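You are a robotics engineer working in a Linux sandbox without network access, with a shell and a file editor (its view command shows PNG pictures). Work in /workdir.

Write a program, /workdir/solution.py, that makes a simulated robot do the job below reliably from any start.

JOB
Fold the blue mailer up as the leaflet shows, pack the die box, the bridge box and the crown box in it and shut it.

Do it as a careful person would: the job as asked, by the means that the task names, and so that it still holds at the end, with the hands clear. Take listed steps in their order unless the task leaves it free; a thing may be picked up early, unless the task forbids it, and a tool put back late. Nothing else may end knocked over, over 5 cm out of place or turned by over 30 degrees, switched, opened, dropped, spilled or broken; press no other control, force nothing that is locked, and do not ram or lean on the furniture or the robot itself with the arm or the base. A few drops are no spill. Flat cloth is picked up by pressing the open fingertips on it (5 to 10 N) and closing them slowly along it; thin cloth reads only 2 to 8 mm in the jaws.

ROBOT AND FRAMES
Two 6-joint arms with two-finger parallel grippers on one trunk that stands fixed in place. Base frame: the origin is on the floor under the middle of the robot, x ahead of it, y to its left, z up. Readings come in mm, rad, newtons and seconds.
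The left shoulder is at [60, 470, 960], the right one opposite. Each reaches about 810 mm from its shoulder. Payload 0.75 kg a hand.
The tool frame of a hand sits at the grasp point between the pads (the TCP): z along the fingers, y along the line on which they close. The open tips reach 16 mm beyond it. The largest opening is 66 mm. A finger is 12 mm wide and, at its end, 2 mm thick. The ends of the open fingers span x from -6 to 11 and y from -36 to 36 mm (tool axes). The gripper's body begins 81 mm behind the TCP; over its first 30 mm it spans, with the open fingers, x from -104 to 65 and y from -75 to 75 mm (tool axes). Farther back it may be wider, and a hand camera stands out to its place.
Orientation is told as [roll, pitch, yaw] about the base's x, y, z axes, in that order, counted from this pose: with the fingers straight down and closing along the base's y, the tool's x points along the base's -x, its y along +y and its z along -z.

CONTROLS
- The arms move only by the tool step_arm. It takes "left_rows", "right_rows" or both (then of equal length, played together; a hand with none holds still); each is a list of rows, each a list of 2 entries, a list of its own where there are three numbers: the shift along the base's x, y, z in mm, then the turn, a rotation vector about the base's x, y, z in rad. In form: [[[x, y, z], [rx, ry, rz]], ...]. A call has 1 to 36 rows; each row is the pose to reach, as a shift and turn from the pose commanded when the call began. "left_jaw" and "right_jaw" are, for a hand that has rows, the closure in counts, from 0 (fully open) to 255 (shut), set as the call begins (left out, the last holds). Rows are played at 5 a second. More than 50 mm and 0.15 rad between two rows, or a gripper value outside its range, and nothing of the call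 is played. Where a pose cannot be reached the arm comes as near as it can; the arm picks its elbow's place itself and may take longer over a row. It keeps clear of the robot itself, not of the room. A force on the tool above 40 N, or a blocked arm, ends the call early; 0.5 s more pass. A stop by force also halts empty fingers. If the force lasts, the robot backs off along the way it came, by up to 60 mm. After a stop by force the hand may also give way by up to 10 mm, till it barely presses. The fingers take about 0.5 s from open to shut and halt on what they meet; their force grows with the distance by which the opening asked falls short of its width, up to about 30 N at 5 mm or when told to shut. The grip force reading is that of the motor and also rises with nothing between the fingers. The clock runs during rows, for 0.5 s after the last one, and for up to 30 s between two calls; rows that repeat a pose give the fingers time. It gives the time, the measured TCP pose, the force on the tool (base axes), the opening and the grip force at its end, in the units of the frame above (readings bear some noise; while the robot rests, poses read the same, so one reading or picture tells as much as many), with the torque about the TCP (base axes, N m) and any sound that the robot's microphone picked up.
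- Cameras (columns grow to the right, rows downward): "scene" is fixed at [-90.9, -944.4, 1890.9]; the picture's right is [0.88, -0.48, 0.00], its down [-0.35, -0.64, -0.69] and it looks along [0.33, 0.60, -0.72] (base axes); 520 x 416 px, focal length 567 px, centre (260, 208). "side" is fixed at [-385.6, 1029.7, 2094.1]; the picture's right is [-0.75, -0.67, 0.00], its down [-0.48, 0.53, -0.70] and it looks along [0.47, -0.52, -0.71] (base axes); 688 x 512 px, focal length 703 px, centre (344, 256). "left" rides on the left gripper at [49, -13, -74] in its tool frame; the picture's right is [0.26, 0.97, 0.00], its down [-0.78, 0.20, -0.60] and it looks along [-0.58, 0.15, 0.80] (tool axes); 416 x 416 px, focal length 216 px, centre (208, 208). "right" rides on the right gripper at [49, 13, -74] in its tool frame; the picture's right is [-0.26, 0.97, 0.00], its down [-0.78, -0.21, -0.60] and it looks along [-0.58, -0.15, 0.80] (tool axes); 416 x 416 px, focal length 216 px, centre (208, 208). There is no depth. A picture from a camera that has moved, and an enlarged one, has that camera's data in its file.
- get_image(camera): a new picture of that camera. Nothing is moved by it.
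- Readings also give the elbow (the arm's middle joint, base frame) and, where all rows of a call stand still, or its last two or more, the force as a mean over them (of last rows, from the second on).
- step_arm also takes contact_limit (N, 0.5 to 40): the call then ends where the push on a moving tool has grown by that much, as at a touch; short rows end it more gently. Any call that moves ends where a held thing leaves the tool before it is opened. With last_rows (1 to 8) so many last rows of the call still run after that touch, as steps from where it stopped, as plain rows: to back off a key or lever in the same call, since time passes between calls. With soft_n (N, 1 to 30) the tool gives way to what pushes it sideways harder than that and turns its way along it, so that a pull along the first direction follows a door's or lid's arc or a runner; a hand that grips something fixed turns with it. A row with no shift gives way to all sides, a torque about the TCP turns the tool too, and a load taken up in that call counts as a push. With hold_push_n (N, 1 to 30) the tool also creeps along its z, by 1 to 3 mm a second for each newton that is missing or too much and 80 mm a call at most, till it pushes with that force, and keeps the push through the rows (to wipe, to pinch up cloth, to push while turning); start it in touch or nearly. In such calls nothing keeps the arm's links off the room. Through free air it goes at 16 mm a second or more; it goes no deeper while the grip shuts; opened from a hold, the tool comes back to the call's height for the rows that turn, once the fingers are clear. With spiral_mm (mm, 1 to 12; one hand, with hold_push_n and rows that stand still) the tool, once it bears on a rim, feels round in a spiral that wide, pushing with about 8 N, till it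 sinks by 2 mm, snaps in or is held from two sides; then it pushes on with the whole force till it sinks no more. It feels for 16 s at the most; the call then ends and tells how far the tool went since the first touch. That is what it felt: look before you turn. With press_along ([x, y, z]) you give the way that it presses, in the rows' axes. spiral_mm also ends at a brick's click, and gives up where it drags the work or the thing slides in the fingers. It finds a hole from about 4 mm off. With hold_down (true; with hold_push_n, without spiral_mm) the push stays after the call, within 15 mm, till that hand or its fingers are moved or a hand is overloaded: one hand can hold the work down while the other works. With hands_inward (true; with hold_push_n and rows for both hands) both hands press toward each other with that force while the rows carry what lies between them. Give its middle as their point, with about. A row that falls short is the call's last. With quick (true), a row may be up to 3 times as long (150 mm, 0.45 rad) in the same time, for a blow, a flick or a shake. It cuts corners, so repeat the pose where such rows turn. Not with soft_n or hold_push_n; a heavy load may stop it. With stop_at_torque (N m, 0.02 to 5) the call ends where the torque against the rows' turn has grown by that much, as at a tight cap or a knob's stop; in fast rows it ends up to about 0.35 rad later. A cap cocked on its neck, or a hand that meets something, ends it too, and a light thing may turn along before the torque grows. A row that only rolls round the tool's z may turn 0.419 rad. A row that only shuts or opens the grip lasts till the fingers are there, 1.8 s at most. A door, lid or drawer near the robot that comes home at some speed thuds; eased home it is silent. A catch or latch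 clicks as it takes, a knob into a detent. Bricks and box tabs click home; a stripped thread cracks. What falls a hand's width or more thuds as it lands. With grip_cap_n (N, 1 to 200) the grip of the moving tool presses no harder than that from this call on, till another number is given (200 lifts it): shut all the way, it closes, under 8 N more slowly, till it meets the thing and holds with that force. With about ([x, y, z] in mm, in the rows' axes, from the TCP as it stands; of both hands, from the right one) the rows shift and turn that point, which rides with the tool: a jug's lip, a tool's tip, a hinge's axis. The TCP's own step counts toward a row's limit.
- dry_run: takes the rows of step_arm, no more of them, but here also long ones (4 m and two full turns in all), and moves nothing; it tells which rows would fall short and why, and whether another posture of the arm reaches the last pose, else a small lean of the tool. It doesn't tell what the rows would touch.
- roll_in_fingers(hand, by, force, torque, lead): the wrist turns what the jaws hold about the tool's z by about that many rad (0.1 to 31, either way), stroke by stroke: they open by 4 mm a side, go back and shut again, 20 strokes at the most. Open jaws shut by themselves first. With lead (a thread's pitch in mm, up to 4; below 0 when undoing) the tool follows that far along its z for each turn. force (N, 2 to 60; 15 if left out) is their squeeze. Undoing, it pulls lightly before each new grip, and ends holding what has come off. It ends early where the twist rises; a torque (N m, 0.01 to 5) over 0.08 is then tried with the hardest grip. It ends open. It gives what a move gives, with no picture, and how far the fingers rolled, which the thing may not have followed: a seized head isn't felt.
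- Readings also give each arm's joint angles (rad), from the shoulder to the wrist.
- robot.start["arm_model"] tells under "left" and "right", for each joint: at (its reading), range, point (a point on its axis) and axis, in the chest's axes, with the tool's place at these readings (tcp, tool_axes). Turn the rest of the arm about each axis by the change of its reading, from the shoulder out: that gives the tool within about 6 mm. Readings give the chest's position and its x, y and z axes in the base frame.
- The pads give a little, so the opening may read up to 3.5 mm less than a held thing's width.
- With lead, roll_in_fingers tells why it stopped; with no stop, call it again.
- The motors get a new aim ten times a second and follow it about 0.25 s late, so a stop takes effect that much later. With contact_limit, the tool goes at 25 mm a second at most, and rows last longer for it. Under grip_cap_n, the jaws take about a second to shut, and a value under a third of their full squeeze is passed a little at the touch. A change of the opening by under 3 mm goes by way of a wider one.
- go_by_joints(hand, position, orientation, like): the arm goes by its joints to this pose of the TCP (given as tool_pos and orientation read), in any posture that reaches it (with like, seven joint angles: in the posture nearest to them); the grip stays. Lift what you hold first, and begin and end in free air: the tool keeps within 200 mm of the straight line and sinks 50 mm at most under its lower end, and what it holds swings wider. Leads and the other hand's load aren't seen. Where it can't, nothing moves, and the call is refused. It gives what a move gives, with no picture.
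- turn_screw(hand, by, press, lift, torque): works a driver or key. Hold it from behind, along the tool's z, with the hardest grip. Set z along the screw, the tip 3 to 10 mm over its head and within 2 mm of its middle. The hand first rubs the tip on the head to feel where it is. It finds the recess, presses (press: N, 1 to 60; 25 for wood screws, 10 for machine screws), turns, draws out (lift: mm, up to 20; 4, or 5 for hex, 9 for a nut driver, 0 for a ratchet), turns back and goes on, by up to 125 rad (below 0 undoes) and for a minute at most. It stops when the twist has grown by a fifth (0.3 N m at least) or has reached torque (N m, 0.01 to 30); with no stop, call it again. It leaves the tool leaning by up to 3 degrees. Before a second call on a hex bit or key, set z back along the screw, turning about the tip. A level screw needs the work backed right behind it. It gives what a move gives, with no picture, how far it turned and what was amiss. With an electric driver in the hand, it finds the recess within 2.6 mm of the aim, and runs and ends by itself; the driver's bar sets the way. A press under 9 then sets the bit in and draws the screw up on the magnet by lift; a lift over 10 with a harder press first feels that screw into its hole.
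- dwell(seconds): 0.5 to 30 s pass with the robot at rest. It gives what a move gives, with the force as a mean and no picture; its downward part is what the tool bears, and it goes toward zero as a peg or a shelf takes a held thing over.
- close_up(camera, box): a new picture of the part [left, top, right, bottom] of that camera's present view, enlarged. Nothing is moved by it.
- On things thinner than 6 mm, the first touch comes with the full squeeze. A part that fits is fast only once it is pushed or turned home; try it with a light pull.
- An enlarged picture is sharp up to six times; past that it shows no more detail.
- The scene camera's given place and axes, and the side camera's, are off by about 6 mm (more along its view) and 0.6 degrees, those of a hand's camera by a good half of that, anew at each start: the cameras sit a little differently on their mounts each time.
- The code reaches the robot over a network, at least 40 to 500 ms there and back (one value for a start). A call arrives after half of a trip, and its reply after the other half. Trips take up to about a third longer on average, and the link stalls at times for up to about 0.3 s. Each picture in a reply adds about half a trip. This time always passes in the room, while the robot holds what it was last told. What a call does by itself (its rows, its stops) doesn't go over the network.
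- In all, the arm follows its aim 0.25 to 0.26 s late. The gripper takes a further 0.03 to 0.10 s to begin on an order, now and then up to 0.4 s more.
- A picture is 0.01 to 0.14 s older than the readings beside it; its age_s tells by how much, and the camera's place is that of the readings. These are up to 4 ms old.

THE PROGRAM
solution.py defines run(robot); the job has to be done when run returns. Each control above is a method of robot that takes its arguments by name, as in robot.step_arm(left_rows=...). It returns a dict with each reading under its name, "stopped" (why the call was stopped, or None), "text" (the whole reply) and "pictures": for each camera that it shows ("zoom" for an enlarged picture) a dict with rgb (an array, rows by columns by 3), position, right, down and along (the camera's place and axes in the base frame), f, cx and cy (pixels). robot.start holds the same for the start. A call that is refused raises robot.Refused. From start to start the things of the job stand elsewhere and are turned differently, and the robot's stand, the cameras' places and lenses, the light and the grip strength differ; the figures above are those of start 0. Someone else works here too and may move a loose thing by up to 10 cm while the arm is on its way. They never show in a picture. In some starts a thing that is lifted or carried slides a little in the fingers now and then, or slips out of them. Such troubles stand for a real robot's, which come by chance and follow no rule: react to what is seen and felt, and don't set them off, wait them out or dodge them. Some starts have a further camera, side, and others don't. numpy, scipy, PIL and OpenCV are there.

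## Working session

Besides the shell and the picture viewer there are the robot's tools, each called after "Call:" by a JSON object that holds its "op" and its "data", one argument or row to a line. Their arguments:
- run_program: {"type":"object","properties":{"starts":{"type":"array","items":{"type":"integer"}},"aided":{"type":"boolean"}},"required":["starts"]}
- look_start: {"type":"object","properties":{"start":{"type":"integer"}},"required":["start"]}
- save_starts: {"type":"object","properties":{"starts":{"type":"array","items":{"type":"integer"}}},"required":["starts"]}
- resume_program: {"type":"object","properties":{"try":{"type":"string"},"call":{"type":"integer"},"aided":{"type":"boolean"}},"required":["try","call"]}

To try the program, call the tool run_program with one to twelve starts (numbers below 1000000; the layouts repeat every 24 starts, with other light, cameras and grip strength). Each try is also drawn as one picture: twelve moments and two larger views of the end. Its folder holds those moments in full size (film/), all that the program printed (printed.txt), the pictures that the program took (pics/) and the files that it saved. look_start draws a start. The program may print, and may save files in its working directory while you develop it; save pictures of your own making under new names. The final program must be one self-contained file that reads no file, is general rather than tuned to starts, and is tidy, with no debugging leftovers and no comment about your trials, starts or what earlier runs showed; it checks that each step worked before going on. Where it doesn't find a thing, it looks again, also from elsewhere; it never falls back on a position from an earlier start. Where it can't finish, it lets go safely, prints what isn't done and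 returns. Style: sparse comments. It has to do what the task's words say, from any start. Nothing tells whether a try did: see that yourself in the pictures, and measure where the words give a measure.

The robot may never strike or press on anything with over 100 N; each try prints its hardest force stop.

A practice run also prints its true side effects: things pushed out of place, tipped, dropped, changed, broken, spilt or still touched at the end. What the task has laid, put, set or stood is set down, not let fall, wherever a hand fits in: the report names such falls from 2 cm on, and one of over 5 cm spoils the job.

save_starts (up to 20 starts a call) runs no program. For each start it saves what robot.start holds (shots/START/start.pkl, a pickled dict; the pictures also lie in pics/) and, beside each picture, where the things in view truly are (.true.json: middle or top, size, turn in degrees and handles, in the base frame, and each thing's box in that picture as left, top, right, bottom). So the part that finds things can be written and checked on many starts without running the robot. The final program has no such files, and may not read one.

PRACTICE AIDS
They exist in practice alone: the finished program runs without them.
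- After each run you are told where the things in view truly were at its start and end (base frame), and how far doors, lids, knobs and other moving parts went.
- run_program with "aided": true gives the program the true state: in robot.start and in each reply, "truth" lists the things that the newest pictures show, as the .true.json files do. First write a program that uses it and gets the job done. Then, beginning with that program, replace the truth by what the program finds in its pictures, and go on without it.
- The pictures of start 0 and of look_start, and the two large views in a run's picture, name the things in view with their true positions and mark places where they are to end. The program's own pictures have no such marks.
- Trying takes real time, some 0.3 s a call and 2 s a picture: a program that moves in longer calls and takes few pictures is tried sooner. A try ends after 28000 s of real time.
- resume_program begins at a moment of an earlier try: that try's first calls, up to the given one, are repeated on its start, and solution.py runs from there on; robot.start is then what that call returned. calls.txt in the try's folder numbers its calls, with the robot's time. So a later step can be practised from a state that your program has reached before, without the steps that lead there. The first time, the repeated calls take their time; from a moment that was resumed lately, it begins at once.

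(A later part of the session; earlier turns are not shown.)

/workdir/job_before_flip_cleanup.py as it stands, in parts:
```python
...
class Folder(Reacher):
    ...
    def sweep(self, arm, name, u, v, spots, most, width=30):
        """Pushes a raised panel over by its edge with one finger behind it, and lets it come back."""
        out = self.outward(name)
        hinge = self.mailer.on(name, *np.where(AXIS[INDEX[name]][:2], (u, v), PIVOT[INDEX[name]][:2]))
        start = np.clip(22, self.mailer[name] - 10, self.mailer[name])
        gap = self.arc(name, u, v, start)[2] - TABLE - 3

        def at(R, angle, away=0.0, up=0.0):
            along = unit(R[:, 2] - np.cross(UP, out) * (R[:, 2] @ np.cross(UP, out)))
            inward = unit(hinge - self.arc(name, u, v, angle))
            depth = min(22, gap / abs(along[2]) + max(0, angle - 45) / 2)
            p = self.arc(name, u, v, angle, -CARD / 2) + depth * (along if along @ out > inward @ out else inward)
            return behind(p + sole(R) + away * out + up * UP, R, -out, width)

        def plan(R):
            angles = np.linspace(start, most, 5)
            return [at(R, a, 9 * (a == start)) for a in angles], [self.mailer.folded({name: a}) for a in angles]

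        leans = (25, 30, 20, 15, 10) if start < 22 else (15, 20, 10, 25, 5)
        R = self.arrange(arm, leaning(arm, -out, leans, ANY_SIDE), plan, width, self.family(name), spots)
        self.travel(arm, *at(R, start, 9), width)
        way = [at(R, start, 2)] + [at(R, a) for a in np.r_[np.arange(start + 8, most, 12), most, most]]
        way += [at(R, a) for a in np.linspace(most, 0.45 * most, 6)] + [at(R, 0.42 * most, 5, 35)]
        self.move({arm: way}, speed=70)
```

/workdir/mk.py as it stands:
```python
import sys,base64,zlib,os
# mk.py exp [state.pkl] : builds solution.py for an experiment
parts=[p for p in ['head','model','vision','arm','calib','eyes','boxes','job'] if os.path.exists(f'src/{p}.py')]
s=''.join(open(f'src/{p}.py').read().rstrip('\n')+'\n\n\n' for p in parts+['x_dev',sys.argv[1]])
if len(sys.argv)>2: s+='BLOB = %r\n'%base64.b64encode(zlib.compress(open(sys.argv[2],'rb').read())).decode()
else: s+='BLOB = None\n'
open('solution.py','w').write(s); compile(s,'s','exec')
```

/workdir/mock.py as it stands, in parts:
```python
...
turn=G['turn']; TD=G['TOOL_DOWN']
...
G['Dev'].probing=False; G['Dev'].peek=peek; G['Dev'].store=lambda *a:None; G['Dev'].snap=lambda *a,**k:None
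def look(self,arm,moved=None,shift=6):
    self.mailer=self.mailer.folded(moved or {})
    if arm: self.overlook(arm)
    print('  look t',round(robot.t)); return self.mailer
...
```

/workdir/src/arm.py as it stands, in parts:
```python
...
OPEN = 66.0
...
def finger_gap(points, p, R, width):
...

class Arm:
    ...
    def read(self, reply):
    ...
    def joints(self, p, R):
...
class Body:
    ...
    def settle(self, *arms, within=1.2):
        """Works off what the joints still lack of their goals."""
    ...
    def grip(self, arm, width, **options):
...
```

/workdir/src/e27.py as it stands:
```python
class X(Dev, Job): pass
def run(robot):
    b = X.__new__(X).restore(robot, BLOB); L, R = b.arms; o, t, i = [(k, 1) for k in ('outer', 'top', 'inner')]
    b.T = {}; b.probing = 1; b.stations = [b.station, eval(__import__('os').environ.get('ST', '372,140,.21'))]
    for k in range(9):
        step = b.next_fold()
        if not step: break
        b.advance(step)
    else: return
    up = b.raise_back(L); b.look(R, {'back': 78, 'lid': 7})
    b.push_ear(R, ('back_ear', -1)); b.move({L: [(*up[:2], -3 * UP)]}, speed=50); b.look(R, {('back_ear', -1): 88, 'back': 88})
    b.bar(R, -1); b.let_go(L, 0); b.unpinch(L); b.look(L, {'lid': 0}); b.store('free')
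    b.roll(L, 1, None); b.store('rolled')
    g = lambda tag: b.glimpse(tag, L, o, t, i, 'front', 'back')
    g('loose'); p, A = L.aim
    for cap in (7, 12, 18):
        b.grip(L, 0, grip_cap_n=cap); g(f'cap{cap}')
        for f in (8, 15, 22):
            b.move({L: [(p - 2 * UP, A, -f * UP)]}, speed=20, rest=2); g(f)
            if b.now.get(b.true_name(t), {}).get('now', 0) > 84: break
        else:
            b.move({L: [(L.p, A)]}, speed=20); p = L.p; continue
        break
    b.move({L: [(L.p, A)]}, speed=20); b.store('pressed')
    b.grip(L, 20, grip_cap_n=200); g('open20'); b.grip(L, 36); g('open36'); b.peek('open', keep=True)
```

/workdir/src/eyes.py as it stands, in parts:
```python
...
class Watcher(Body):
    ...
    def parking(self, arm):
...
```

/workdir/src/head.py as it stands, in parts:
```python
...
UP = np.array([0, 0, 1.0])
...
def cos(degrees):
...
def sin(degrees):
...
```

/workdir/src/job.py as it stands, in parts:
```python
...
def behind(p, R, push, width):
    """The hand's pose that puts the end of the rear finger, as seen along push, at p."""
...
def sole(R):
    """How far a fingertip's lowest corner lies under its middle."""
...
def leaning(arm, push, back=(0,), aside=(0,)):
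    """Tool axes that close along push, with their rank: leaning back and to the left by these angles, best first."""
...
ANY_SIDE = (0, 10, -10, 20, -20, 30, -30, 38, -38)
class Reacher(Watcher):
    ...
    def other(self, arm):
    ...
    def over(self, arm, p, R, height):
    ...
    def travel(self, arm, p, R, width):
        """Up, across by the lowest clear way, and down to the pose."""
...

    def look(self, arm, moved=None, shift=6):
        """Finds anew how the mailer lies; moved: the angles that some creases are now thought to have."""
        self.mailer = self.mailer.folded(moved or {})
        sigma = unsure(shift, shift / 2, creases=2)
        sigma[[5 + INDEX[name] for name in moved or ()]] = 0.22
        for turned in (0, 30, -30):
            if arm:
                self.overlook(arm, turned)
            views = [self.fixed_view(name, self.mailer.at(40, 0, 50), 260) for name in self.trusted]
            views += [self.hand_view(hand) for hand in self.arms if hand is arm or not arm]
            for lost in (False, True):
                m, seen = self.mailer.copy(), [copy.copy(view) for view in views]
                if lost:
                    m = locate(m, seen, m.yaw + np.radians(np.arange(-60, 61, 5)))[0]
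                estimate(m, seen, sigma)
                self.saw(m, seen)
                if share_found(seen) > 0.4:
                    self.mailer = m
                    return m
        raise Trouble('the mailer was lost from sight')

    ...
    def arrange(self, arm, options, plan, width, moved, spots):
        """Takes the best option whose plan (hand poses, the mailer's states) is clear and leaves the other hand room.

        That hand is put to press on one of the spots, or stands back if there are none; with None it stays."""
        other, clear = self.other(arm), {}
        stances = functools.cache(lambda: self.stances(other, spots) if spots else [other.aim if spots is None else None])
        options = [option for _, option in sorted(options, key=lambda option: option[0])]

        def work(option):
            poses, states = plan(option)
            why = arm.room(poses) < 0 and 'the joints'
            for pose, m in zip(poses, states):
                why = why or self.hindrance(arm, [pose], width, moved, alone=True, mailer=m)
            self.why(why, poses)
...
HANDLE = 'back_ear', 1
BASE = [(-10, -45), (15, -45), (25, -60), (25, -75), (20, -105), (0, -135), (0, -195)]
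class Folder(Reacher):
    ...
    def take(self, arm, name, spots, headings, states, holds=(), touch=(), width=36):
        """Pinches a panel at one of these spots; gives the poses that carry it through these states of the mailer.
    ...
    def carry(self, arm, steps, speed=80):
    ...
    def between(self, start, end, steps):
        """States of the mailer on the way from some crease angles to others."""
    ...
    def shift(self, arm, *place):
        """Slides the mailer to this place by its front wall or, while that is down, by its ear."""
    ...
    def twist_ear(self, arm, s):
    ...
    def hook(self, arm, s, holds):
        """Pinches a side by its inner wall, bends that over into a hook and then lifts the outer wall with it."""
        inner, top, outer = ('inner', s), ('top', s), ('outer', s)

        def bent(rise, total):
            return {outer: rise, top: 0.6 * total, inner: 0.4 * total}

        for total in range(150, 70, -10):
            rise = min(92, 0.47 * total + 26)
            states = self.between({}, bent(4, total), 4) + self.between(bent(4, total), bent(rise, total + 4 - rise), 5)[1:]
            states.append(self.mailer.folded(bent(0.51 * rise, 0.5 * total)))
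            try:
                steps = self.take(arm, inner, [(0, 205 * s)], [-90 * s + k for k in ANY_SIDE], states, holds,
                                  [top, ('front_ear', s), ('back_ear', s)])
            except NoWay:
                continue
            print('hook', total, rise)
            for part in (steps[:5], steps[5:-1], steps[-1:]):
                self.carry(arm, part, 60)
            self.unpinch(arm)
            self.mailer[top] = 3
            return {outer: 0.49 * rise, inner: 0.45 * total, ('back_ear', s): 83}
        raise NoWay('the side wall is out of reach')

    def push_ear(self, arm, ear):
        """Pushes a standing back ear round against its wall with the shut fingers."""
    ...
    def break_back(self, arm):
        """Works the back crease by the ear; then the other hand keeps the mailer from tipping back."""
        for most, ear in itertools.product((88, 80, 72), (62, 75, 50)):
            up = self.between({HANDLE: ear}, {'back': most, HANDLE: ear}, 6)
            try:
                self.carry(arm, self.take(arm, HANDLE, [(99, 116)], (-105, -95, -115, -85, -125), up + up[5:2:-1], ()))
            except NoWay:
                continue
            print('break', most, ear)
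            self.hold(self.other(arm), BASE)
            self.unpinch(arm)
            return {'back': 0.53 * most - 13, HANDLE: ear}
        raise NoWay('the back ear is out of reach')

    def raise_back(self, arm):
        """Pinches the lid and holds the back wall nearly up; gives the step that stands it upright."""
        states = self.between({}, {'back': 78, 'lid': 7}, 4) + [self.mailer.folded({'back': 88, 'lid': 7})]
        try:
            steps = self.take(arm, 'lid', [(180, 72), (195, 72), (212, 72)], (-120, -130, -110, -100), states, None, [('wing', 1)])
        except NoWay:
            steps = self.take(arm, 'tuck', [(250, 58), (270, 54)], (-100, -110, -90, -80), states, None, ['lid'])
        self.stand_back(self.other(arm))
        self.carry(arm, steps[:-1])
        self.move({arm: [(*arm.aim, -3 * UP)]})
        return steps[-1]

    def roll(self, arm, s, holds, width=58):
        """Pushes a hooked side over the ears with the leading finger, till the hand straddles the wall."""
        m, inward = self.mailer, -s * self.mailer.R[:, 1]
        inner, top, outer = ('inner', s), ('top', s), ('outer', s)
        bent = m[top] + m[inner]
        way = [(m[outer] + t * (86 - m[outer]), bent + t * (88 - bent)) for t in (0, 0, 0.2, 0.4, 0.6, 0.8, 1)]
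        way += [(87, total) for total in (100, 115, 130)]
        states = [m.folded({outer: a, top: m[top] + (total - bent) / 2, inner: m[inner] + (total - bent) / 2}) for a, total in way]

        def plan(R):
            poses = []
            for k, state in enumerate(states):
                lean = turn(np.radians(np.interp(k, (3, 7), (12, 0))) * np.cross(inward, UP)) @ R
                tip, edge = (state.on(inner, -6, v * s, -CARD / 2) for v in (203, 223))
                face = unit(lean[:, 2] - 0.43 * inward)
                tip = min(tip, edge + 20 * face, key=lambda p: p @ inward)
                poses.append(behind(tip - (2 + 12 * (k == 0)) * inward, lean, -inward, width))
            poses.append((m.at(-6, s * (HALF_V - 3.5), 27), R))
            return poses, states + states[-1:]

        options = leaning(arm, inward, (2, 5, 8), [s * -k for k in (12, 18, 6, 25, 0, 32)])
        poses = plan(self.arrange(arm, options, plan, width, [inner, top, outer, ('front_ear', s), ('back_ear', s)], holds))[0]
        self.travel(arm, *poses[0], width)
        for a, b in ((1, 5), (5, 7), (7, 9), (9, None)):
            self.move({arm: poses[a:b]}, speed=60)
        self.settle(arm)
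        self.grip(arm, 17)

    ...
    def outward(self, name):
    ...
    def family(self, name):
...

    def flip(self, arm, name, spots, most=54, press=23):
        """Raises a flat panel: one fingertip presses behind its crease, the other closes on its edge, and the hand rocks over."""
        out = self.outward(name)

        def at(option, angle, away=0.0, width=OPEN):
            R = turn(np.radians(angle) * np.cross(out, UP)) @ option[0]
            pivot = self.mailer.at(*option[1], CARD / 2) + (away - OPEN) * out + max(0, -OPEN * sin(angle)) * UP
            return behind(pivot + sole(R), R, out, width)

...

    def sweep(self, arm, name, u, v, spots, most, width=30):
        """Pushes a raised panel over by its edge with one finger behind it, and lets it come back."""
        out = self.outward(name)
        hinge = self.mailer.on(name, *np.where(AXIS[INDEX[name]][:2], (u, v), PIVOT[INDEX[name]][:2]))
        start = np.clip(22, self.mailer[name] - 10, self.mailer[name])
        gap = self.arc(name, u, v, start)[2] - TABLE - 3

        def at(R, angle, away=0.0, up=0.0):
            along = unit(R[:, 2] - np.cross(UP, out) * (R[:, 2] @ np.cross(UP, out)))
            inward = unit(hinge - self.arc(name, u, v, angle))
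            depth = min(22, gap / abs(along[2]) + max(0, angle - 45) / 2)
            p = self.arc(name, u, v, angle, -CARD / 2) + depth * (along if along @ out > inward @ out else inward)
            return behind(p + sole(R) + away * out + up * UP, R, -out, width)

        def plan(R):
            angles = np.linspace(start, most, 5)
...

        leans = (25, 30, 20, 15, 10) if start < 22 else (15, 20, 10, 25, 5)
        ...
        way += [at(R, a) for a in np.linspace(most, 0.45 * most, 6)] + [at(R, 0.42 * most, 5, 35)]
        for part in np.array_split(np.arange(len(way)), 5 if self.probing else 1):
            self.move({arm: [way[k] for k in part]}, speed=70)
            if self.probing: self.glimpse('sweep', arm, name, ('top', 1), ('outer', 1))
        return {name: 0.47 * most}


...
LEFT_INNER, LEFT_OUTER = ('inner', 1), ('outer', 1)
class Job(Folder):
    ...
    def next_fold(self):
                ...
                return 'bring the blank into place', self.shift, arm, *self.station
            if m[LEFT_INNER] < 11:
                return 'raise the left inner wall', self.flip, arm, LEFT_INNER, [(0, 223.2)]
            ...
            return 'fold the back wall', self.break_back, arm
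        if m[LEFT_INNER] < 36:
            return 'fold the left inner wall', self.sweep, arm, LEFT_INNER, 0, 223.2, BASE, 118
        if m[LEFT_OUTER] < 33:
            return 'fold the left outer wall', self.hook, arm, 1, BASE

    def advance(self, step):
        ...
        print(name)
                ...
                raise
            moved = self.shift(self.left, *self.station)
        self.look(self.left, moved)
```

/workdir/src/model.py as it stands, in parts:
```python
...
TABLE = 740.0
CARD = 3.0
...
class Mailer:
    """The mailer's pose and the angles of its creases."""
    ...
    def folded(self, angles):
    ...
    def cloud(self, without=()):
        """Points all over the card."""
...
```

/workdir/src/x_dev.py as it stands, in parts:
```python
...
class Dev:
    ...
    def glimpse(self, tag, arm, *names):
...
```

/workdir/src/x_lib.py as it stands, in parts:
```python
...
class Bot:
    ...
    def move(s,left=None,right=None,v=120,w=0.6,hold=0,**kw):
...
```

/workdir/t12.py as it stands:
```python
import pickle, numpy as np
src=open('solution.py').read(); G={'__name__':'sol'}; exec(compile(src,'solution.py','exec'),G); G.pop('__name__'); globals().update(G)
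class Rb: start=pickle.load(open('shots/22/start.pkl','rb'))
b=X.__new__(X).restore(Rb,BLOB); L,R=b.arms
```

View /workdir/runs/070_start22/z15_look.png

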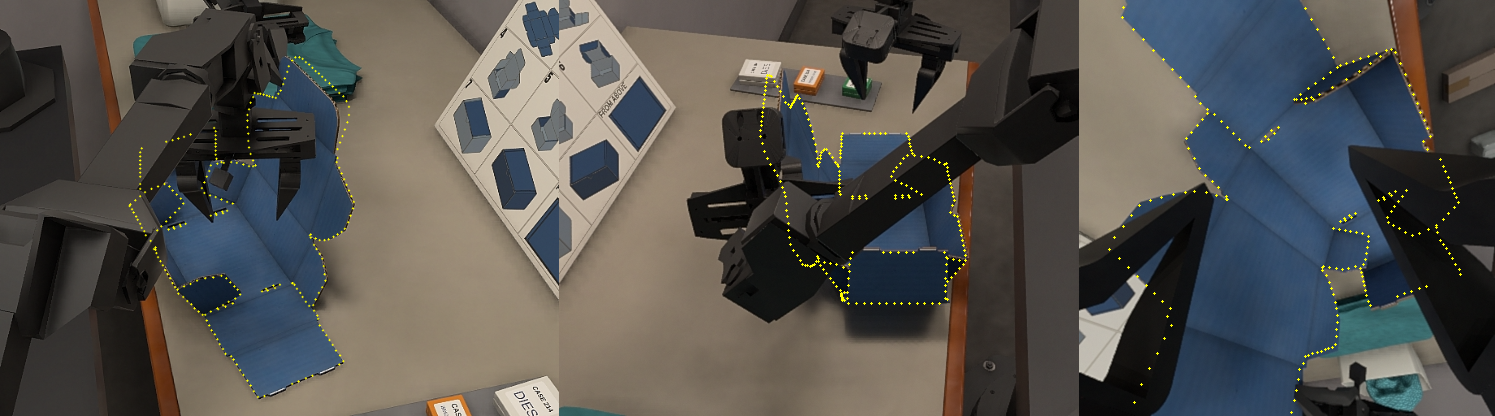

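```bash
cd /workdir; python - <<'E'
s=open('src/job.py').read()
a=s.index("    def raise_back(self, arm):"); b=s.index("    def roll(self")
s=s[:a]+'''    def raise_back(self, arm):
        """Pinches the lid and holds the back wall nearly up; gives the step that stands it upright."""
        self.mailer['back'] = max(33, self.mailer['back'])
        states = self.between({}, {'back': 78, 'lid': 9}, 4) + [self.mailer.folded({'back': 88, 'lid': 9})]
        steps = self.take(arm, 'lid', [(180, 72), (195, 72), (212, 72)], (-120, -130, -110, -100), states, [(0, -195)],
                          [('wing', 1)], OPEN)
        self.carry(arm, steps[:-1])
        self.move({arm: [(*arm.aim, -3 * UP)]})
        return steps[-1]

'''+s[b:]
a=s.index("    def flip(self"); b=s.index("    def sweep(self")
s=s[:a]+'''    def flip(self, arm, name, spots, press=23):
        """Raises a panel: one fingertip presses behind its crease, the other closes on its edge, and the hand rocks over."""
        out, start = self.outward(name), self.mailer[name]
        most = 54 if start < 35 else 42

        def at(option, angle, away=0.0, width=OPEN):
            R = turn(np.radians(angle) * np.cross(out, UP)) @ option[0]
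            pivot = self.mailer.at(*option[1], CARD / 2) + (away - OPEN) * out + max(0, -OPEN * sin(angle)) * UP
            return behind(pivot + sole(R), R, out, width)

        def plan(option):
            return ([at(option, -5, 7), at(option, most / 2), at(option, most)],
                    [self.mailer.folded({name: start + a}) for a in (0, most / 2, most)])

        options = [(rank + 2 * k, (R, spot)) for rank, R in leaning(arm, -out, (2.4,), ANY_SIDE) for k, spot in enumerate(spots)]
        option = self.arrange(arm, options, plan, OPEN, self.family(name), ())
        p, R = at(option, -5, 7) if start < 11 else at(option, 0, max(0, 7 - start / 4))
        self.travel(arm, p + 4 * UP, R, OPEN)
        self.settle(arm)
        if start < 11:
            self.move({arm: [(p - UP, R, -2 * UP), (p - UP - 12 * out, R, -1.5 * UP - out)]}, speed=30)
            self.mailer.p += min(0, (arm.p - p) @ out + 7) * out
        self.move({arm: [(*at(option, 0), -3 * UP), (*at(option, 0), -press * UP)]}, speed=30)
        tilt = 0
        for _ in range(4):
            # The inner fingertip has to bear the load, with the outer one just touching the table.
            excess = -OPEN * arm.R[2, 1] * np.sign(arm.R[:, 1] @ out) - 2.5
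            if excess < 0.3 and (excess > -0.3 or start >= 11):
                break
            tilt += 1.2 * np.degrees(excess / OPEN)
            self.move({arm: [(*at(option, tilt), -press * UP)]})
        self.grip(arm, 0, grip_cap_n=14)
        self.glimpse('shut', arm, name)
        if arm.width > 50 or start >= 11:
            self.move({arm: [(*at(option, a, 0, arm.width), -force * UP) for a, force in ((5, press), (20, press), (most, 13))]},
                      speed=50)
        self.glimpse('flip', arm, name)
        reached = most - 5 + (start if arm.width > 50 else 0 if start < 11 else np.degrees(np.arccos(arm.width / OPEN)))
        if arm.width <= 50 and start < 11:
            self.move({arm: [(arm.p + 5 * UP, arm.R)]}, speed=50)
            reached = 0
        width = min(OPEN, arm.width + 20)
        self.move({arm: [(*arm.aim, -3 * UP * arm.force.any())]}, speed=50)
        self.grip(arm, width, grip_cap_n=200)
        p, R = arm.aim
        self.move({arm: [(p, R), (p + 12 * out + 8 * UP, R), (p + 20 * out + 60 * UP, R)] if width == OPEN
                   else [(p + 5 * UP, R), (p + 5 * UP - 75 * R[:, 2], R)]}, speed=80)
        return {name: max(start, min(reached - 28, 0.53 * reached))}

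'''+s[b:]
s=s.replace('''        for part in np.array_split(np.arange(len(way)), 5 if self.probing else 1):
            self.move({arm: [way[k] for k in part]}, speed=70)
            if self.probing: self.glimpse('sweep', arm, name, ('top', 1), ('outer', 1))
''','''        self.move({arm: way}, speed=70)
''')
s=s.replace("if m[LEFT_INNER] < 11:","if m[LEFT_INNER] < 55 and m['front'] < 11:")
s=s.replace('''        if m[LEFT_INNER] < 36:
            return 'fold the left inner wall', self.sweep, arm, LEFT_INNER, 0, 223.2, BASE, 118
''','')
s=s.replace("for most, ear in itertools.product((88, 80, 72), (62, 75, 50)):","for most, ear in itertools.product((90, 84, 78, 72), (62, 75, 50)):")
open('src/job.py','w').write(s)
s=open('src/e27.py').read()
s=s.replace("range(9)","range(16)")
s=s.replace("b.push_ear(R, ('back_ear', -1)); b.move({L: [(*up[:2], -3 * UP)]}, speed=50); b.look(R, {('back_ear', -1): 88, 'back': 88})",
"if abs(b.mailer['back'] - 78) > 10: return\n    b.push_ear(R, ('back_ear', -1)); b.move({L: [(*up[:2], -3 * UP)]}, speed=50); b.look(R, {('back_ear', -1): 88, 'back': 88})\n    if abs(b.mailer['back_ear', -1] - 88) > 20: return")
open('src/e27.py','w').write(s)
E
python mk.py e27 runs/066_start22/state_66.pkl; python mock.py 2>&1| grep -v "look t\|near ('inner" | cut -c1-150 | tail -32
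```

```text
raise the left inner wall
raise the left inner wall
raise the left inner wall
raise the left inner wall
raise the left inner wall
raise the left inner wall
raise the left inner wall
raise the left inner wall
raise the left inner wall
raise the left inner wall
raise the left inner wall
raise the left inner wall
raise the left inner wall
raise the left inner wall
raise the left inner wall
raise the left inner wall
```

```bash
cd /workdir; python - <<'E'
s=open('src/job.py').read()
s=s.replace('''    def flip(self, arm, name, spots, press=23):''','''    def flip(self, arm, name, spots, most=54, press=23):''')
s=s.replace('''        most = 54 if start < 35 else 42

''','''
''')
a=s.index("        if arm.width > 50 or start >= 11:"); b=s.index("    def sweep(self")
s=s[:a]+'''        least = 50 * cos(start)
        if arm.width > least:
            self.move({arm: [(*at(option, a, 0, arm.width), -force * UP) for a, force in ((5, press), (20, press), (most, 13))]},
                      speed=50)
        self.glimpse('flip', arm, name)
        held = arm.width > least
        if not held:
            self.move({arm: [(arm.p + 5 * UP, arm.R)]}, speed=50)
        self.grip(arm, OPEN, grip_cap_n=200)
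        p, R = arm.aim
        self.move({arm: [(p, R), (p + 12 * out + 8 * UP, R), (p + 20 * out + 55 * UP, R)]}, speed=80)
        return {name: start + held * (21 - start / 4)}

'''+s[b:]
s=s.replace("if m[LEFT_INNER] < 55 and m['front'] < 11:","if m[LEFT_INNER] < 29 and m['front'] < 11:")
s=s.replace('''        inner, top, outer = ('inner', s), ('top', s), ('outer', s)

        def bent(rise, total):''','''        inner, top, outer = ('inner', s), ('top', s), ('outer', s)
        self.mailer[inner] = min(self.mailer[inner] + 20, max(self.mailer[inner], 55))

        def bent(rise, total):''')
s=s.replace('''                                  [top, ('front_ear', s), ('back_ear', s)])''','''                                  [top, ('front_ear', s), ('back_ear', s)], 58)''')
open('src/job.py','w').write(s)
E
python mk.py e27 runs/066_start22/state_66.pkl; python mock.py 2>&1| grep -v "look t\|near ('inner" | cut -c1-150 | tail -32
```

```text
raise the left inner wall
raise the front wall
fold the front wall
       Counter({'the joints': 52, 'the platform': 38})
fold the front wall
       Counter({'the joints': 47, 'the platform': 43})
Traceback (most recent call last):
  File "/workdir/mock.py", line 80, in <module>
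    G['run'](robot)
    ~~~~~~~~^^^^^^^
  File "solution.py", line 1584, in run
    b.advance(step)
    ~~~~~~~~~^^^^^^
  File "solution.py", line 1439, in advance
    moved = action(*arguments)
  File "solution.py", line 1392, in sweep
    R = self.arrange(arm, leaning(arm, -out, leans, ANY_SIDE), plan, width, self.family(name), spots)
  File "solution.py", line 1507, in arrange
    try: return super().arrange(*a)
                ~~~~~~~~~~~~~~~^^^^
  File "solution.py", line 1110, in arrange
    raise NoWay(f'the hands cannot get at the {moved[0]}')
sol.NoWay: the hands cannot get at the front
```

```bash
cd /workdir; cat > feas.py <<'E'
# feas.py: feasibility maps of steps. usage: exec; fmap(label, angles, fn, xs, ys, yaws)
exec(open('t12.py').read())
import io, contextlib
class Go(Exception): pass
def _go(*a, **k): raise Go
for n in ('travel','press','stand_back','let_go','move'): setattr(X,n,_go)
X.chosen=lambda *a:None
for a in b.arms: a.goal=a.joints(*b.parking(a)); a.force=np.zeros(3); a.width=66
def can(angles, fn, x, y, yaw):
    b.mailer=Mailer(x,y,np.radians(yaw)).folded(angles)
    try:
        with contextlib.redirect_stdout(io.StringIO()): fn()
    except Go: return True
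    except NoWay: return False
def fmap(label, angles, fn, xs, ys, yaws):
    print(label, 'cols x',list(xs),'groups yaw',list(yaws))
    for y in ys: print(f'  y{y:4d}', ' | '.join(''.join('#' if can(angles,fn,x,y,yaw) else '.' for x in xs) for yaw in yaws), flush=True)
LI,LO,LT=('inner',1),('outer',1),('top',1)
E
cat > t31.py <<'E'
exec(open('feas.py').read())
import sys
xs,ys,yaws=(385,400,415,430),(130,170,210),(-15,0,12)
A={HANDLE:60,LI:37}
if sys.argv[1]=='a':
  fmap('flip front',A,lambda:b.flip(L,'front',[(-121.5,v) for v in (25,-25,-50)]),xs,ys,yaws)
  for f in (20,36): fmap(f'sweep front {f}',{**A,'front':f},lambda:b.sweep(L,'front',-121.5,30,[(45,-60),(40,-75),(30,-110),(20,-135)],149),xs,ys,yaws)
else:
  for s in (1,-1): fmap(f'twist {s}',{**A,'front':68},lambda:b.twist_ear(L,s),xs,ys,yaws)
  fmap('flip ear',{},lambda:b.flip(L,HANDLE,[(84,137.3)]),xs,ys,yaws)
E
(timeout 500 python t31.py a > m1.txt 2>&1 & timeout 500 python t31.py b > m2.txt 2>&1; wait); cat m1.txt m2.txt
```

```text
flip front cols x [385, 400, 415, 430] groups yaw [-15, 0, 12]
  y 130 #### | .### | ####
  y 170 #### | .### | ####
  y 210 #### | .### | ####
sweep front 20 cols x [385, 400, 415, 430] groups yaw [-15, 0, 12]
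  y 130 #### | ..## | .###
  y 170 #### | ..## | .###
  y 210 #### | ..## | .###
sweep front 36 cols x [385, 400, 415, 430] groups yaw [-15, 0, 12]
  y 130 #### | .### | .###
  y 170 #### | .### | .###
  y 210 #### | .### | .###
twist 1 cols x [385, 400, 415, 430] groups yaw [-15, 0, 12]
  y 130 #### | #### | ####
  y 170 #### | #### | ####
  y 210 #### | #### | ####
twist -1 cols x [385, 400, 415, 430] groups yaw [-15, 0, 12]
  y 130 #### | #### | ####
  y 170 #### | #### | ####
  y 210 #### | #### | ####
flip ear cols x [385, 400, 415, 430] groups yaw [-15, 0, 12]
  y 130 #### | #### | ####
  y 170 #### | #### | ####
  y 210 #### | #### | ####
```

```bash
cd /workdir; sed -i "s/b.stations = \[b.station, /b.station = 408, 150, .14; b.stations = [b.station, /" src/e27.py; python mk.py e27 runs/066_start22/state_66.pkl; python mock.py 2>&1| grep -v "look t\|near ('inner" | cut -c1-150 | tail -32
```

```text
bring the blank into place
raise the left inner wall
raise the front wall
fold the front wall
     left z[0.17, 0.0, -0.98]>[0.17, 0.0, -0.98] x[-0.  1.  0.] other at[  20.  -135.     4.7] z[0.07, 0.64, -0.77] gap 36
fold the front ears
     left z[0.03, -0.0, -1.0]>[0.03, 0.0, -1.0] x[ 0. -1.  0.] other at[  10.  -195.     3.6] z[0.33, 0.27, -0.91] gap 70
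fold the front ears
     left z[0.03, -0.26, -0.97]>[0.13, 0.24, -0.96] x[ 0.   1.  -0.3] other at[  10.  -195.     9.4] z[0.39, 0.66, -0.64] gap 38
bring the blank into place
fold the back wall
       Counter({'the joints': 10})
       Counter({'the joints': 8, 'the platform': 1, "finger ('front_ear', 1)": 1})
       Counter({'the joints': 10})
       Counter({'the joints': 10})
       Counter({'the joints': 8, "finger ('front_ear', 1)": 2})
       Counter({'the joints': 10})
       Counter({'the joints': 10})
break 78 75
fold the left outer wall
       Counter({'the joints': 18})
     left z[0.0, -0.58, -0.81]>[-0.0, 0.45, -0.89] x[-1.  0.  0.] other at[   0.  -195.     4.7] z[0.34, 0.54, -0.77] gap 42
hook 140 91.8
     left z[-0.41, -0.87, -0.28]>[0.06, -0.87, -0.5] x[-0.7  0.5 -0.5] other at[   0.  -195.     4.7] z[0.34, 0.54, -0.77] gap 90
     right z[0.37, 0.8, -0.47]>[0.37, 0.8, -0.47] x[-0.2 -0.4 -0.9] other at[ 73.1  72.  122. ] z[-0.03, -0.87, -0.5] gap 104
     right z[-0.0, 0.93, -0.37]>[-0.0, 0.93, -0.37] x[-0.  -0.4 -0.9] other at[ 51.6  72.  123. ] z[0.06, -0.87, -0.5] gap 104
     left z[0.21, -0.24, -0.95]>[0.21, -0.03, -0.98] x[1.  0.1 0.2] other at[ -3.  -66.   53.4] z[-0.0, 0.93, -0.37] gap 99
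  peek open t 328
```

Call:
{"op": "resume_program", "data": {
  "try": "066_start22",
  "call": 66,
  "aided": true
}}

```text
start 22: the program crashed; ended at 222 s after 32 calls; force stops 1, the hardest at 40 N; side effects: none; picture: runs/071_start22/film.png
truly, at the start (base frame, mm): blue mailer middle [374.0, 163.0, 741.0], turned -80.0 degrees; die box middle [587.0, -188.0, 755.0], turned -87.0 degrees; blue mailer inside top [378.0, 164.0, 743.0], turned -80.0 degrees; bridge box middle [502.0, -183.0, 754.0], turned -94.0 degrees; crown box middle [422.0, -178.0, 754.0], turned -100.0 degrees; blue mailer front wall middle [286.0, 148.0, 741.0], turned to 0.0 degrees (shut 90.0, open 0.0); blue mailer right front ear middle [306.0, 40.0, 741.0], turned to -0.0 degrees (shut 90.0, open 0.0); blue mailer right outer wall middle [395.0, 44.0, 741.0], turned to -0.0 degrees (shut 90.0, open 0.0); blue mailer right wall top middle [401.0, 9.0, 741.0], turned to 0.0 degrees (shut 90.0, open 0.0); blue mailer back wall middle [461.0, 179.0, 741.0], turned to 0.0 degrees (shut 90.0, open 0.0); blue mailer left front ear middle [268.0, 256.0, 741.0], turned to -0.0 degrees (shut 90.0, open 0.0); blue mailer right back ear middle [479.0, 70.0, 741.0], turned to 0.0 degrees (shut 90.0, open 0.0); blue mailer left outer wall middle [353.0, 282.0, 741.0], turned to -0.0 degrees (shut 90.0, open 0.0); blue mailer right inner wall middle [407.0, -26.0, 741.0], turned to 0.0 degrees (shut 90.0, open 0.0); blue mailer left wall top middle [346.0, 318.0, 741.0], turned to 0.0 degrees (shut 90.0, open 0.0); blue mailer left back ear middle [441.0, 287.0, 741.0], turned to 0.0 degrees (shut 90.0, open 0.0)
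truly, at the end (base frame, mm): blue mailer middle [412.0, 155.0, 741.0], turned -83.0 degrees; die box middle [587.0, -188.0, 755.0], turned -87.0 degrees; blue mailer inside top [416.0, 155.0, 743.0], turned -83.0 degrees; bridge box middle [502.0, -183.0, 754.0], turned -94.0 degrees; crown box middle [422.0, -178.0, 754.0], turned -100.0 degrees; blue mailer front wall middle [324.0, 144.0, 743.0], turned to 1.9 degrees (shut 90.0, open 0.0); blue mailer left front ear middle [312.0, 253.0, 743.0], turned to 0.0 degrees (shut 90.0, open 0.0); blue mailer left outer wall middle [397.0, 275.0, 742.0], turned to 0.1 degrees (shut 90.0, open 0.0); blue mailer right front ear middle [339.0, 35.0, 743.0], turned to 0.2 degrees (shut 90.0, open 0.0); blue mailer left wall top middle [393.0, 311.0, 742.0], turned to 0.7 degrees (shut 90.0, open 0.0); blue mailer right outer wall middle [427.0, 35.0, 742.0], turned to 0.2 degrees (shut 90.0, open 0.0); blue mailer back wall middle [501.0, 166.0, 741.0], turned to -0.0 degrees (shut 90.0, open 0.0); blue mailer left inner wall middle [389.0, 340.0, 761.0], turned to 35.2 degrees (shut 90.0, open 0.0); blue mailer left back ear middle [487.0, 263.0, 763.0], turned to 58.1 degrees (shut 90.0, open 0.0); blue mailer right wall top middle [432.0, -1.0, 742.0], turned to -0.1 degrees (shut 90.0, open 0.0); blue mailer right inner wall middle [436.0, -36.0, 742.0], turned to -0.1 degrees (shut 90.0, open 0.0)
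truly, parts that move: blue mailer front wall turns from 90 (shut) to 0 (open) degrees: 0 at the start, 0 to 1.9 on the way, 1.9 at the end; blue mailer right front ear turns from 90 (shut) to 0 (open) degrees: -0 at the start, -0 to 0.2 on the way, 0.2 at the end; blue mailer right outer wall turns from 90 (shut) to 0 (open) degrees: -0 at the start, -0 to 0.6 on the way, 0.2 at the end; blue mailer right wall top turns from 90 (shut) to 0 (open) degrees: 0 at the start, -0.1 to 0 on the way, -0.1 at the end; blue mailer back wall turns from 90 (shut) to 0 (open) degrees: 0 at the start, -0.1 to 0 on the way, -0 at the end; blue mailer left front ear turns from 90 (shut) to 0 (open) degrees: -0 at the start, -0 to -0 on the way, 0 at the end; blue mailer right back ear turns from 90 (shut) to 0 (open) degrees: 0 at the start, 0 to 0 on the way, 0 at the end; blue mailer left outer wall turns from 90 (shut) to 0 (open) degrees: -0 at the start, -0.2 to 0.1 on the way, 0.1 at the end
bring the blank into place
  saw z3 #80 t179 [405.5 151.6] 7.6 e[ 0.5 -1.4  0.5] -0.4 0.72 li=17(21)
raise the left inner wall
  shut #84 at[  0.3 188.   -0.4] e[ 0.3 -2.1 -0.6] F[-5.  1. 22.] w56.7 [405.0, 154.0, 742.0] 20.2
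  flip #86 at[ -2.6 175.   22. ] e[-2.6  0.2 -3.4] F[-4. 13. 28.] w53.7 [408.0, 153.0, 742.0] 72.1
  saw z4 #92 t204 [407.1 154.1] 7.8 e[ 0.1 -0.9 -0.5] -0.2 0.72 li=34
raise the front wall
  shut #97 at[-87.   25.9  -0.8] e[ 1.4  0.9 -1.1] F[-0.  3. 23.] w63.5 [409.0, 156.0, 742.0] 0.1
   !! stopped in row 8 (left hand): the force on the tool passed its limit at 40 N (the readings are from after the stop); the commanded pose is now the measured one None []
Traceback (most recent call last):
  File "solution.py", line 1584, in run
    b.advance(step)
    ~~~~~~~~~^^^^^^
  File "solution.py", line 1439, in advance
    moved = action(*arguments)
  File "solution.py", line 1362, in flip
    self.move({arm: [(*at(option, a, 0, arm.width), -force * UP) for a, force in ((5, press), (20, press), (most, 13))]},
    ~~~~~~~~~^^^^^^^^^^^^^^^^^^^^^^^^^^^^^^^^^^^^^^^^^^^^^^^^^^^^^^^^^^^^^^^^^^^^^^^^^^^^^^^^^^^^^^^^^^^^^^^^^^^^^^^^^^^^
  File "solution.py", line 681, in move
    self.play(poses, options)
    ~~~~~~~~~^^^^^^^^^^^^^^^^
  File "solution.py", line 704, in play
    raise Trouble(f"a move was cut short: {reply['stopped'] or short[0]}")
<run_path>.Trouble: a move was cut short: stopped in row 8 (left hand): the force on the tool passed its limit at 40 N (the readings are from after the stop); the commanded pose is now the measured one
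```

```bash
cd /workdir; sed -n '1,400p' src/vision.py
```

```text
# ---------------------------------------------------------------- seeing the mailer
class View:
    """A picture, its camera's pose, and how unsure that pose is (6 x 6: shift, turn)."""

    def __init__(self, picture):
        self.rgb = np.asarray(picture['rgb'])
        self.f, self.cx, self.cy = picture['f'], picture['cx'], picture['cy']
        self.p = np.array(picture['position'], float)
        axes = np.column_stack([picture['right'], picture['down'], picture['along']])
        self.R = Rotation.from_matrix(axes).as_matrix()
        self.cov = np.diag([6.0] * 3 + [0.01] * 3) ** 2
        self.height, self.width = self.rgb.shape[:2]
        r, g, b = cv2.GaussianBlur(self.rgb.astype(np.float32), (0, 0), 0.7).transpose(2, 0, 1)
        plain = (b < 1.1 * r) & (b > 0.6 * r) & (g > 45)
        ratio = np.median(b[plain] / r[plain]) if plain.sum() > 500 else 0.85
        self.blue = b - ratio * r
        self.tint = self.blue / (b + 8) * np.clip((b - 1.02 * g) / (0.12 * b + 1), 0, 1)
        self.dim = g < 0.75 * np.percentile(g, 85)
        self.cover([])

    def cover(self, balls):
        """Marks what the arms may hide; they are given as groups of balls: centres and radius."""
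        mask = np.zeros(self.tint.shape, np.uint8)
        for centres, radius in balls:
            px, c = self.project(centres)
            for centre, depth in zip(px[c[:, 2] > 15], c[c[:, 2] > 15, 2]):
                cv2.circle(mask, centre.astype(int).tolist(), int(radius * self.f / depth), 1, -1)
        self.dark = (mask & (self.tint < 0.2) & self.dim).astype(np.float32)
        self.votes = np.where(self.tint > 0.25, 1, self.dark - 1)[::2, ::2]

    def project(self, X):
        c = (X - self.p) @ self.R
        depth = np.maximum(c[..., 2], 1e-3)
        return np.stack([self.cx + self.f * c[..., 0] / depth, self.cy + self.f * c[..., 1] / depth], -1), c

    def ray(self, x, y):
        x, y = np.asarray(x, float), np.asarray(y, float)
        return np.stack([(x - self.cx) / self.f, (y - self.cy) / self.f, np.ones_like(x)], -1) @ self.R.T

    def on_plane(self, x, y, z):
        d = self.ray(x, y)
        return self.p + d * ((z - self.p[2]) / d[..., 2])[..., None]

    def within(self, px, border=2):
        return ((px[..., 0] > border) & (px[..., 0] < self.width - border)
                & (px[..., 1] > border) & (px[..., 1] < self.height - border))

    def sample(self, image, px):
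        px = (px - 0.5).astype(np.float32)
        shape = px.shape[:-1]
        px = px.reshape(shape[0], -1, 2)
        out = cv2.remap(image, px, None, cv2.INTER_LINEAR, borderMode=cv2.BORDER_REPLICATE)
        return out.reshape(shape + image.shape[2:])


def cast(frames, eye, X, own):
    """For sight lines to the points X: is another panel in front of them, is one behind."""
    Rs, ps = frames
    front = np.zeros(len(X), bool)
    behind = np.zeros(len(X), bool)
    length = np.linalg.norm(X - eye, axis=1)
    for i in range(len(NAMES)):
        e = (eye - ps[i]) @ Rs[i]
        d = (X - eye) @ Rs[i]
        t = (np.sign(e[2]) * CARD / 2 - e[2]) / np.where(np.abs(d[:, 2]) < 1e-6, 1e-6, d[:, 2])
        uv = e[:2] + d[:, :2] * t[:, None]
        gap = (t - 1) * length
        other = (own != i) & (t > 0)
        front |= other & (gap < -1.0) & _inside(i, uv, 1.0)
        behind |= other & (gap > 1.0) & _inside(i, uv, 1.5)
    return front, behind


def edges_in_view(mailer, view, frames=None):
    """The edge samples that this view should show: panel, place, pixel, outward normal, card behind."""
    Rs, ps = frames = frames or mailer.frames()
    panel, crease = EDGES[:, 0].astype(int), EDGES[:, 5].astype(int)
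    R = Rs[panel]
    X = ps[panel] + np.einsum('nij,nj->ni', R[:, :, :2], EDGES[:, 1:3])
    sight = view.p - X
    facing = (sight * R[:, :, 2]).sum(1) / np.linalg.norm(sight, axis=1)
    X = X + np.sign(facing)[:, None] * R[:, :, 2] * CARD / 2
    out = np.einsum('nij,nj->ni', R[:, :, :2], EDGES[:, 3:5])
    px, c = view.project(X)
    folded = (crease == 0) | ((np.abs(mailer.angle[crease]) > 0.8) & (facing < 0))
    keep = np.flatnonzero(folded & (np.abs(facing) > 0.12) & (c[:, 2] > 30) & view.within(px))
    front, behind = cast(frames, view.p, X[keep], panel[keep])
    keep, behind = keep[~front], behind[~front]
    X, px, out = X[keep], px[keep], out[keep]
    along = view.project(X + 0.5 * np.cross(R[keep, :, 2], out))[0] - px
    normal = along[:, ::-1] * [1, -1] / (np.linalg.norm(along, axis=1)[:, None] + 1e-9)
    normal *= np.sign(((view.project(X + 0.5 * out)[0] - px) * normal).sum(1))[:, None]
    return panel[keep], X, px, normal, behind | (crease[keep] > 0)


def find_edges(view, px, normal, either, reach):
    """Along each normal, the offset in pixels of the likeliest edge of blue card, and its strength."""
    steps = np.arange(-reach - 3, reach + 4.0)
    line = px[:, None] + normal[:, None] * steps[:, None]
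    blue, tint = view.sample(view.blue, line), view.sample(view.tint, line)
    drop = (blue[:, 2:-4] - blue[:, 4:-2]) / (np.maximum(blue[:, 1:-5], blue[:, 5:-1]) + 10)
    drop = np.where(either[:, None], np.maximum(drop, -0.7 * drop), drop)
    dark = view.sample(view.dark, line)
    good = (np.maximum(tint[:, :-6], tint[:, 1:-5]) > 0.25) & view.within(line[:, 3:-3], 1)
    good &= np.minimum(dark[:, 6:], view.sample(view.dark, line + 5 * normal[:, None])[:, 6:]) < 0.5
    peak = np.zeros_like(good)
    peak[:, 1:-1] = (drop[:, 1:-1] >= drop[:, :-2]) & (drop[:, 1:-1] > drop[:, 2:])
    score = np.minimum(drop, 0.35) * good * peak * np.exp(-0.7 * (steps[3:-3] / reach) ** 2)
    k = np.clip(score.argmax(1), 1, score.shape[1] - 2)
    n = np.arange(len(k))
    a, b, c = drop[n, k - 1], drop[n, k], drop[n, k + 1]
    offset = steps[3:-3][k] + np.clip(0.5 * (a - c) / np.minimum(a - 2 * b + c, -1e-6), -0.5, 0.5)
    return offset, np.where(score[n, k] > 0.02, np.clip((b - 0.06) / 0.16, 0, 1), 0)


def fit(mailer, views, sigma, reaches=(12, 8, 5, 3, 2, 1.5, 1.5), trust=np.ones(len(NAMES))):
    """Moves the mailer and the views' cameras till the model's edges lie on the pictures' edges.

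    sigma: how unsure shift (3), turn (3) and the creases are beforehand. reaches: search widths in mm.
    Returns how unsure they are afterwards; each view gets its cov and the share of edges found."""
    count = 5 + len(NAMES)
    size = count + 6 * len(views)
    prior = np.zeros((size, size))
    prior[:count, :count] = np.diag(1 / np.maximum(sigma, 1e-5) ** 2)
    for k, view in enumerate(views):
        at = slice(count + 6 * k, count + 6 * k + 6)
        prior[at, at] = np.linalg.inv(view.cov)
    moved = np.zeros(size)
    for reach in reaches:
        Rs, ps = frames = mailer.frames()
        axes = np.einsum('nij,nj->ni', Rs, AXIS)[1:]
        pivots = (ps + np.einsum('nij,nj->ni', Rs, PIVOT))[1:]
        rows, offsets, weights, scales, owners = [], [], [], [], []
        for k, view in enumerate(views):
            panel, X, px, normal, either = edges_in_view(mailer, view, frames)
            view.found, view.expected = np.zeros((2, len(NAMES)))
            if len(X) < 5:
                continue
            view.expected = np.bincount(panel, view.sample(view.dark, (px + 3 * normal)[:, None])[:, 0] < 0.5, len(NAMES))
            c = view.project(X)[1]
            mm = c[:, 2] / view.f
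            offset, strength = find_edges(view, px, normal, either, int(np.clip(reach / np.median(mm), 2.5, 40)))
            pull = np.column_stack([normal, -(normal * c[:, :2]).sum(1) / c[:, 2]]) @ view.R.T
            J = np.zeros((len(X), size))
            J[:, :3], J[:, 3:6] = pull, np.cross(X - mailer.p, pull)
            J[:, 6:count] = np.einsum('nji,ni->nj', np.cross(axes, X[:, None] - pivots), pull) * MOVES[panel, 1:]
            J[:, count + 6 * k:count + 6 * k + 6] = -np.hstack([pull, np.cross(X - view.p, pull)])
            rows.append(J)
            offsets.append(offset * mm)
            weights.append(trust[panel] * strength / (1.2 ** 2 + mm ** 2))
            scales.append(np.maximum(0.4 * reach, 0.8 * mm))
            owners.append((view, panel, strength))
        if not rows:
            return np.asarray(sigma)
        J, offset, weight, scale = map(np.concatenate, (rows, offsets, weights, scales))
        step = np.zeros(size)
        for _ in range(4):
            robust = 1 / (1 + ((offset - J @ step) / scale) ** 2) ** 2
            Jw = J * (weight * robust)[:, None]
            H = Jw.T @ J + prior
            step = np.linalg.solve(H, Jw.T @ offset - prior @ moved)
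        moved += step
        mailer.p, mailer.R = mailer.p + step[:3], turn(step[3:6]) @ mailer.R
        mailer.angle[1:] += step[6:count]
        for k, view in enumerate(views):
            s = step[count + 6 * k:count + 6 * k + 6]
            view.p, view.R = view.p + s[:3], turn(s[3:]) @ view.R
        for view, panel, strength in owners:
            view.found = np.bincount(panel, (strength > 0.3) * (robust[:len(panel)] > 0.2), len(NAMES))
            robust = robust[len(panel):]
    cov = np.linalg.inv(H)
    for k, view in enumerate(views):
        view.cov_after = cov[count + 6 * k:count + 6 * k + 6, count + 6 * k:count + 6 * k + 6]
    return np.sqrt(np.diag(cov)[:count])


def agreement(mailer, views):
    """How well the model explains the pictures: edges where it has them, and blue all over its silhouette."""
    Rs, ps = frames = mailer.frames()
    total = 0
    for view in views:
        _, X, px, normal, either = edges_in_view(mailer, view, frames)
        if len(X) < 5:
            continue
        mm = np.linalg.norm(mailer.p - view.p) / view.f
        offset, strength = find_edges(view, px, normal, either, int(max(3, 3 / mm)))
        total += (strength * np.exp(-0.5 * (offset * mm) ** 2 / (1.5 ** 2 + mm ** 2))).sum()
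        total -= 0.25 * (view.sample(view.dark, px[:, None]) < 0.5).sum()
        shape = np.zeros(view.votes.shape, np.uint8)
        for R, p, outline in zip(Rs, ps, OUTLINE):
            corners, c = view.project(p + outline @ R[:, :2].T)
            if c[:, 2].min() > 10:
                cv2.fillPoly(shape, [np.round(4 * corners - 4).astype(np.int32)], 1, shift=3)
        total += (view.votes * shape).sum() * (2 * mm) ** 2 / 80
    return total


def estimate(mailer, views, sigma):
    """Like fit, but creases that are very unsure are first tried over their whole range."""
    loose = np.r_[False, sigma[6:] > 0.07]
    fit(mailer, [copy.copy(view) for view in views], np.where(np.r_[[False] * 5, loose], 0, sigma),
        trust=1.0 - MOVES[:, loose].any(1))
    expected = mailer.angle.copy()
    for i in np.tile(np.flatnonzero(loose), 1 + (loose.sum() > 1)):
        offsets = np.arange(-3 * sigma[5 + i], 3 * sigma[5 + i], 0.05)
        offsets = offsets[expected[i] + offsets > -0.15]
        scores = []
        for offset in offsets:
            mailer.angle[i] = expected[i] + offset
            scores.append(agreement(mailer, views) - 1.5 * (offset / sigma[5 + i]) ** 2)
        mailer.angle[i] = expected[i] + offsets[np.argmax(scores)]
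    fit(mailer, views, np.minimum(sigma, np.r_[3, 3, 3, np.full(len(NAMES) + 2, 0.04)]), reaches=(4, 3, 2, 1.5))
    # Pictures tell angles only to some degrees, so small departures from what was expected count for little.
    change = mailer.angle - expected
    mailer.angle = expected + change * np.clip(np.abs(change) / 0.2, 0.2, 1)


def unsure(shift=0.0, yaw=0.0, lift=0.0, tilt=0.0, creases=0.0, **named):
    """The sigma for fit, from mm and degrees."""
    sigma = np.r_[shift, shift, lift, np.radians([tilt, tilt, yaw]), np.full(len(NAMES) - 1, np.radians(creases))]
    for i, name in enumerate(NAMES):
        kind = name if isinstance(name, str) else name[0]
        if kind in named:
            sigma[5 + i] = np.radians(named[kind])
    return sigma


def locate(mailer, views, yaws, scale=4.0):
    """Searches the whole table for the mailer's silhouette; gives the best match and how well it matches."""
    xs, ys = np.arange(-100, 1000, scale), np.arange(-600, 900, scale)
    grid = np.stack(np.broadcast_arrays(xs[:, None], ys, TABLE + CARD), -1)
    maps = []
    for view in views:
        px, c = view.project(grid)
        seen = view.within(px) & (c[..., 2] > 30)
        px = np.clip(px, -5, 2000)
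        blue, hidden = view.sample(view.tint, px) > 0.25, view.sample(view.dark, px) > 0.5
        maps.append((seen * np.where(blue, 1, np.where(hidden, -0.1, -1))).astype(np.float32))
    half, best = int(330 / scale), (-1, mailer)
    for yaw in yaws:
        trial = mailer.copy()
        trial.R = turn([0, 0, yaw])
        Rs, ps = trial.frames()
        score, area = 0, 0
        for view, seen in zip(views, maps):
            shape = np.zeros((2 * half + 1, 2 * half + 1), np.uint8)
            for R, p, outline in zip(Rs, ps, OUTLINE):
                d = p + outline @ R[:, :2].T - view.p
                flat = view.p + d * ((TABLE + CARD - view.p[2]) / np.minimum(d[:, 2:], -20)) - trial.p
                cv2.fillConvexPoly(shape, np.round(flat[:, 1::-1] / scale + half).astype(np.int32), 1)
            rim = cv2.dilate(shape, np.ones((9, 9), np.uint8)) - shape
            score = score + cv2.filter2D(seen, -1, shape.astype(np.float32), borderType=cv2.BORDER_CONSTANT)
            score = score - cv2.filter2D(np.maximum(seen, 0), -1, rim.astype(np.float32), borderType=cv2.BORDER_CONSTANT)
            area += int(shape.sum())
        i, j = np.unravel_index(score.argmax(), score.shape)
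        if score[i, j] / area > best[0]:
            trial.p = np.array([xs[i], ys[j], TABLE + CARD / 2])
            best = score[i, j] / area, trial
    return best[1], best[0]




def share_found(views):
    return sum(view.found.sum() for view in views) / (sum(view.expected.sum() for view in views) + 30)
```

```bash
cd /workdir; python - <<'E'
s=open('src/job.py').read()
s=s.replace("((5, press), (20, press), (most, 13))]},\n                      speed=50)","((4, 19), (14, 15), (most, 10))]}, speed=45)")
s=s.replace('''    def look(self, arm, moved=None, shift=6):''','''    def get_clear(self):
        """After a mishap: the hands let go and draw back the way their fingers point."""
        for arm in self.arms:
            if arm.force.any() or finger_gap(self.mailer.cloud(), arm.p, arm.R, arm.width) < 25:
                p, R = arm.p, arm.R
                self.move({arm: [(p + 2 * UP, R)]}, jaws={arm: min(OPEN, arm.width + 18)}, rest=2, grip_cap_n=200)
                self.move({arm: [self.over(arm, p - 55 * R[:, 2], R, p[2] - TABLE + 30)]}, speed=70)

    def look(self, arm, moved=None, shift=6, spread=0.22):''')
s=s.replace("for name in moved or ()]] = 0.22","for name in moved or ()]] = spread")
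s=s.replace('''        other, clear = self.other(arm), {}
''','''        other, clear, self.touched = self.other(arm), {}, moved
''')
s=s.replace('''            moved = self.shift(self.left, *self.station)
        self.look(self.left, moved)''','''            moved = self.shift(self.left, *self.station)
        except Trouble as trouble:
            print(f'could not {name}: {trouble}')
            self.get_clear()
            return self.look(self.left, {crease: self.mailer[crease] for crease in self.touched}, 12, 0.45)
        self.look(self.left, moved)''')
open('src/job.py','w').write(s)
s=open('mock.py').read()
s=s.replace("def look(self,arm,moved=None,shift=6):","def look(self,arm,moved=None,*a):")
open('mock.py','w').write(s)
E
grep -n "4, 19" src/job.py; python mk.py e27 runs/071_start22/state_92.pkl; python mock.py 2>&1| tail -2 | cut -c1-150
```

```text
447:            self.move({arm: [(*at(option, a, 0, arm.width), -force * UP) for a, force in ((4, 19), (14, 15), (most, 10))]}, speed=45)
   MOCK call 222 left body near ('inner', 1)
  peek open t 294
```

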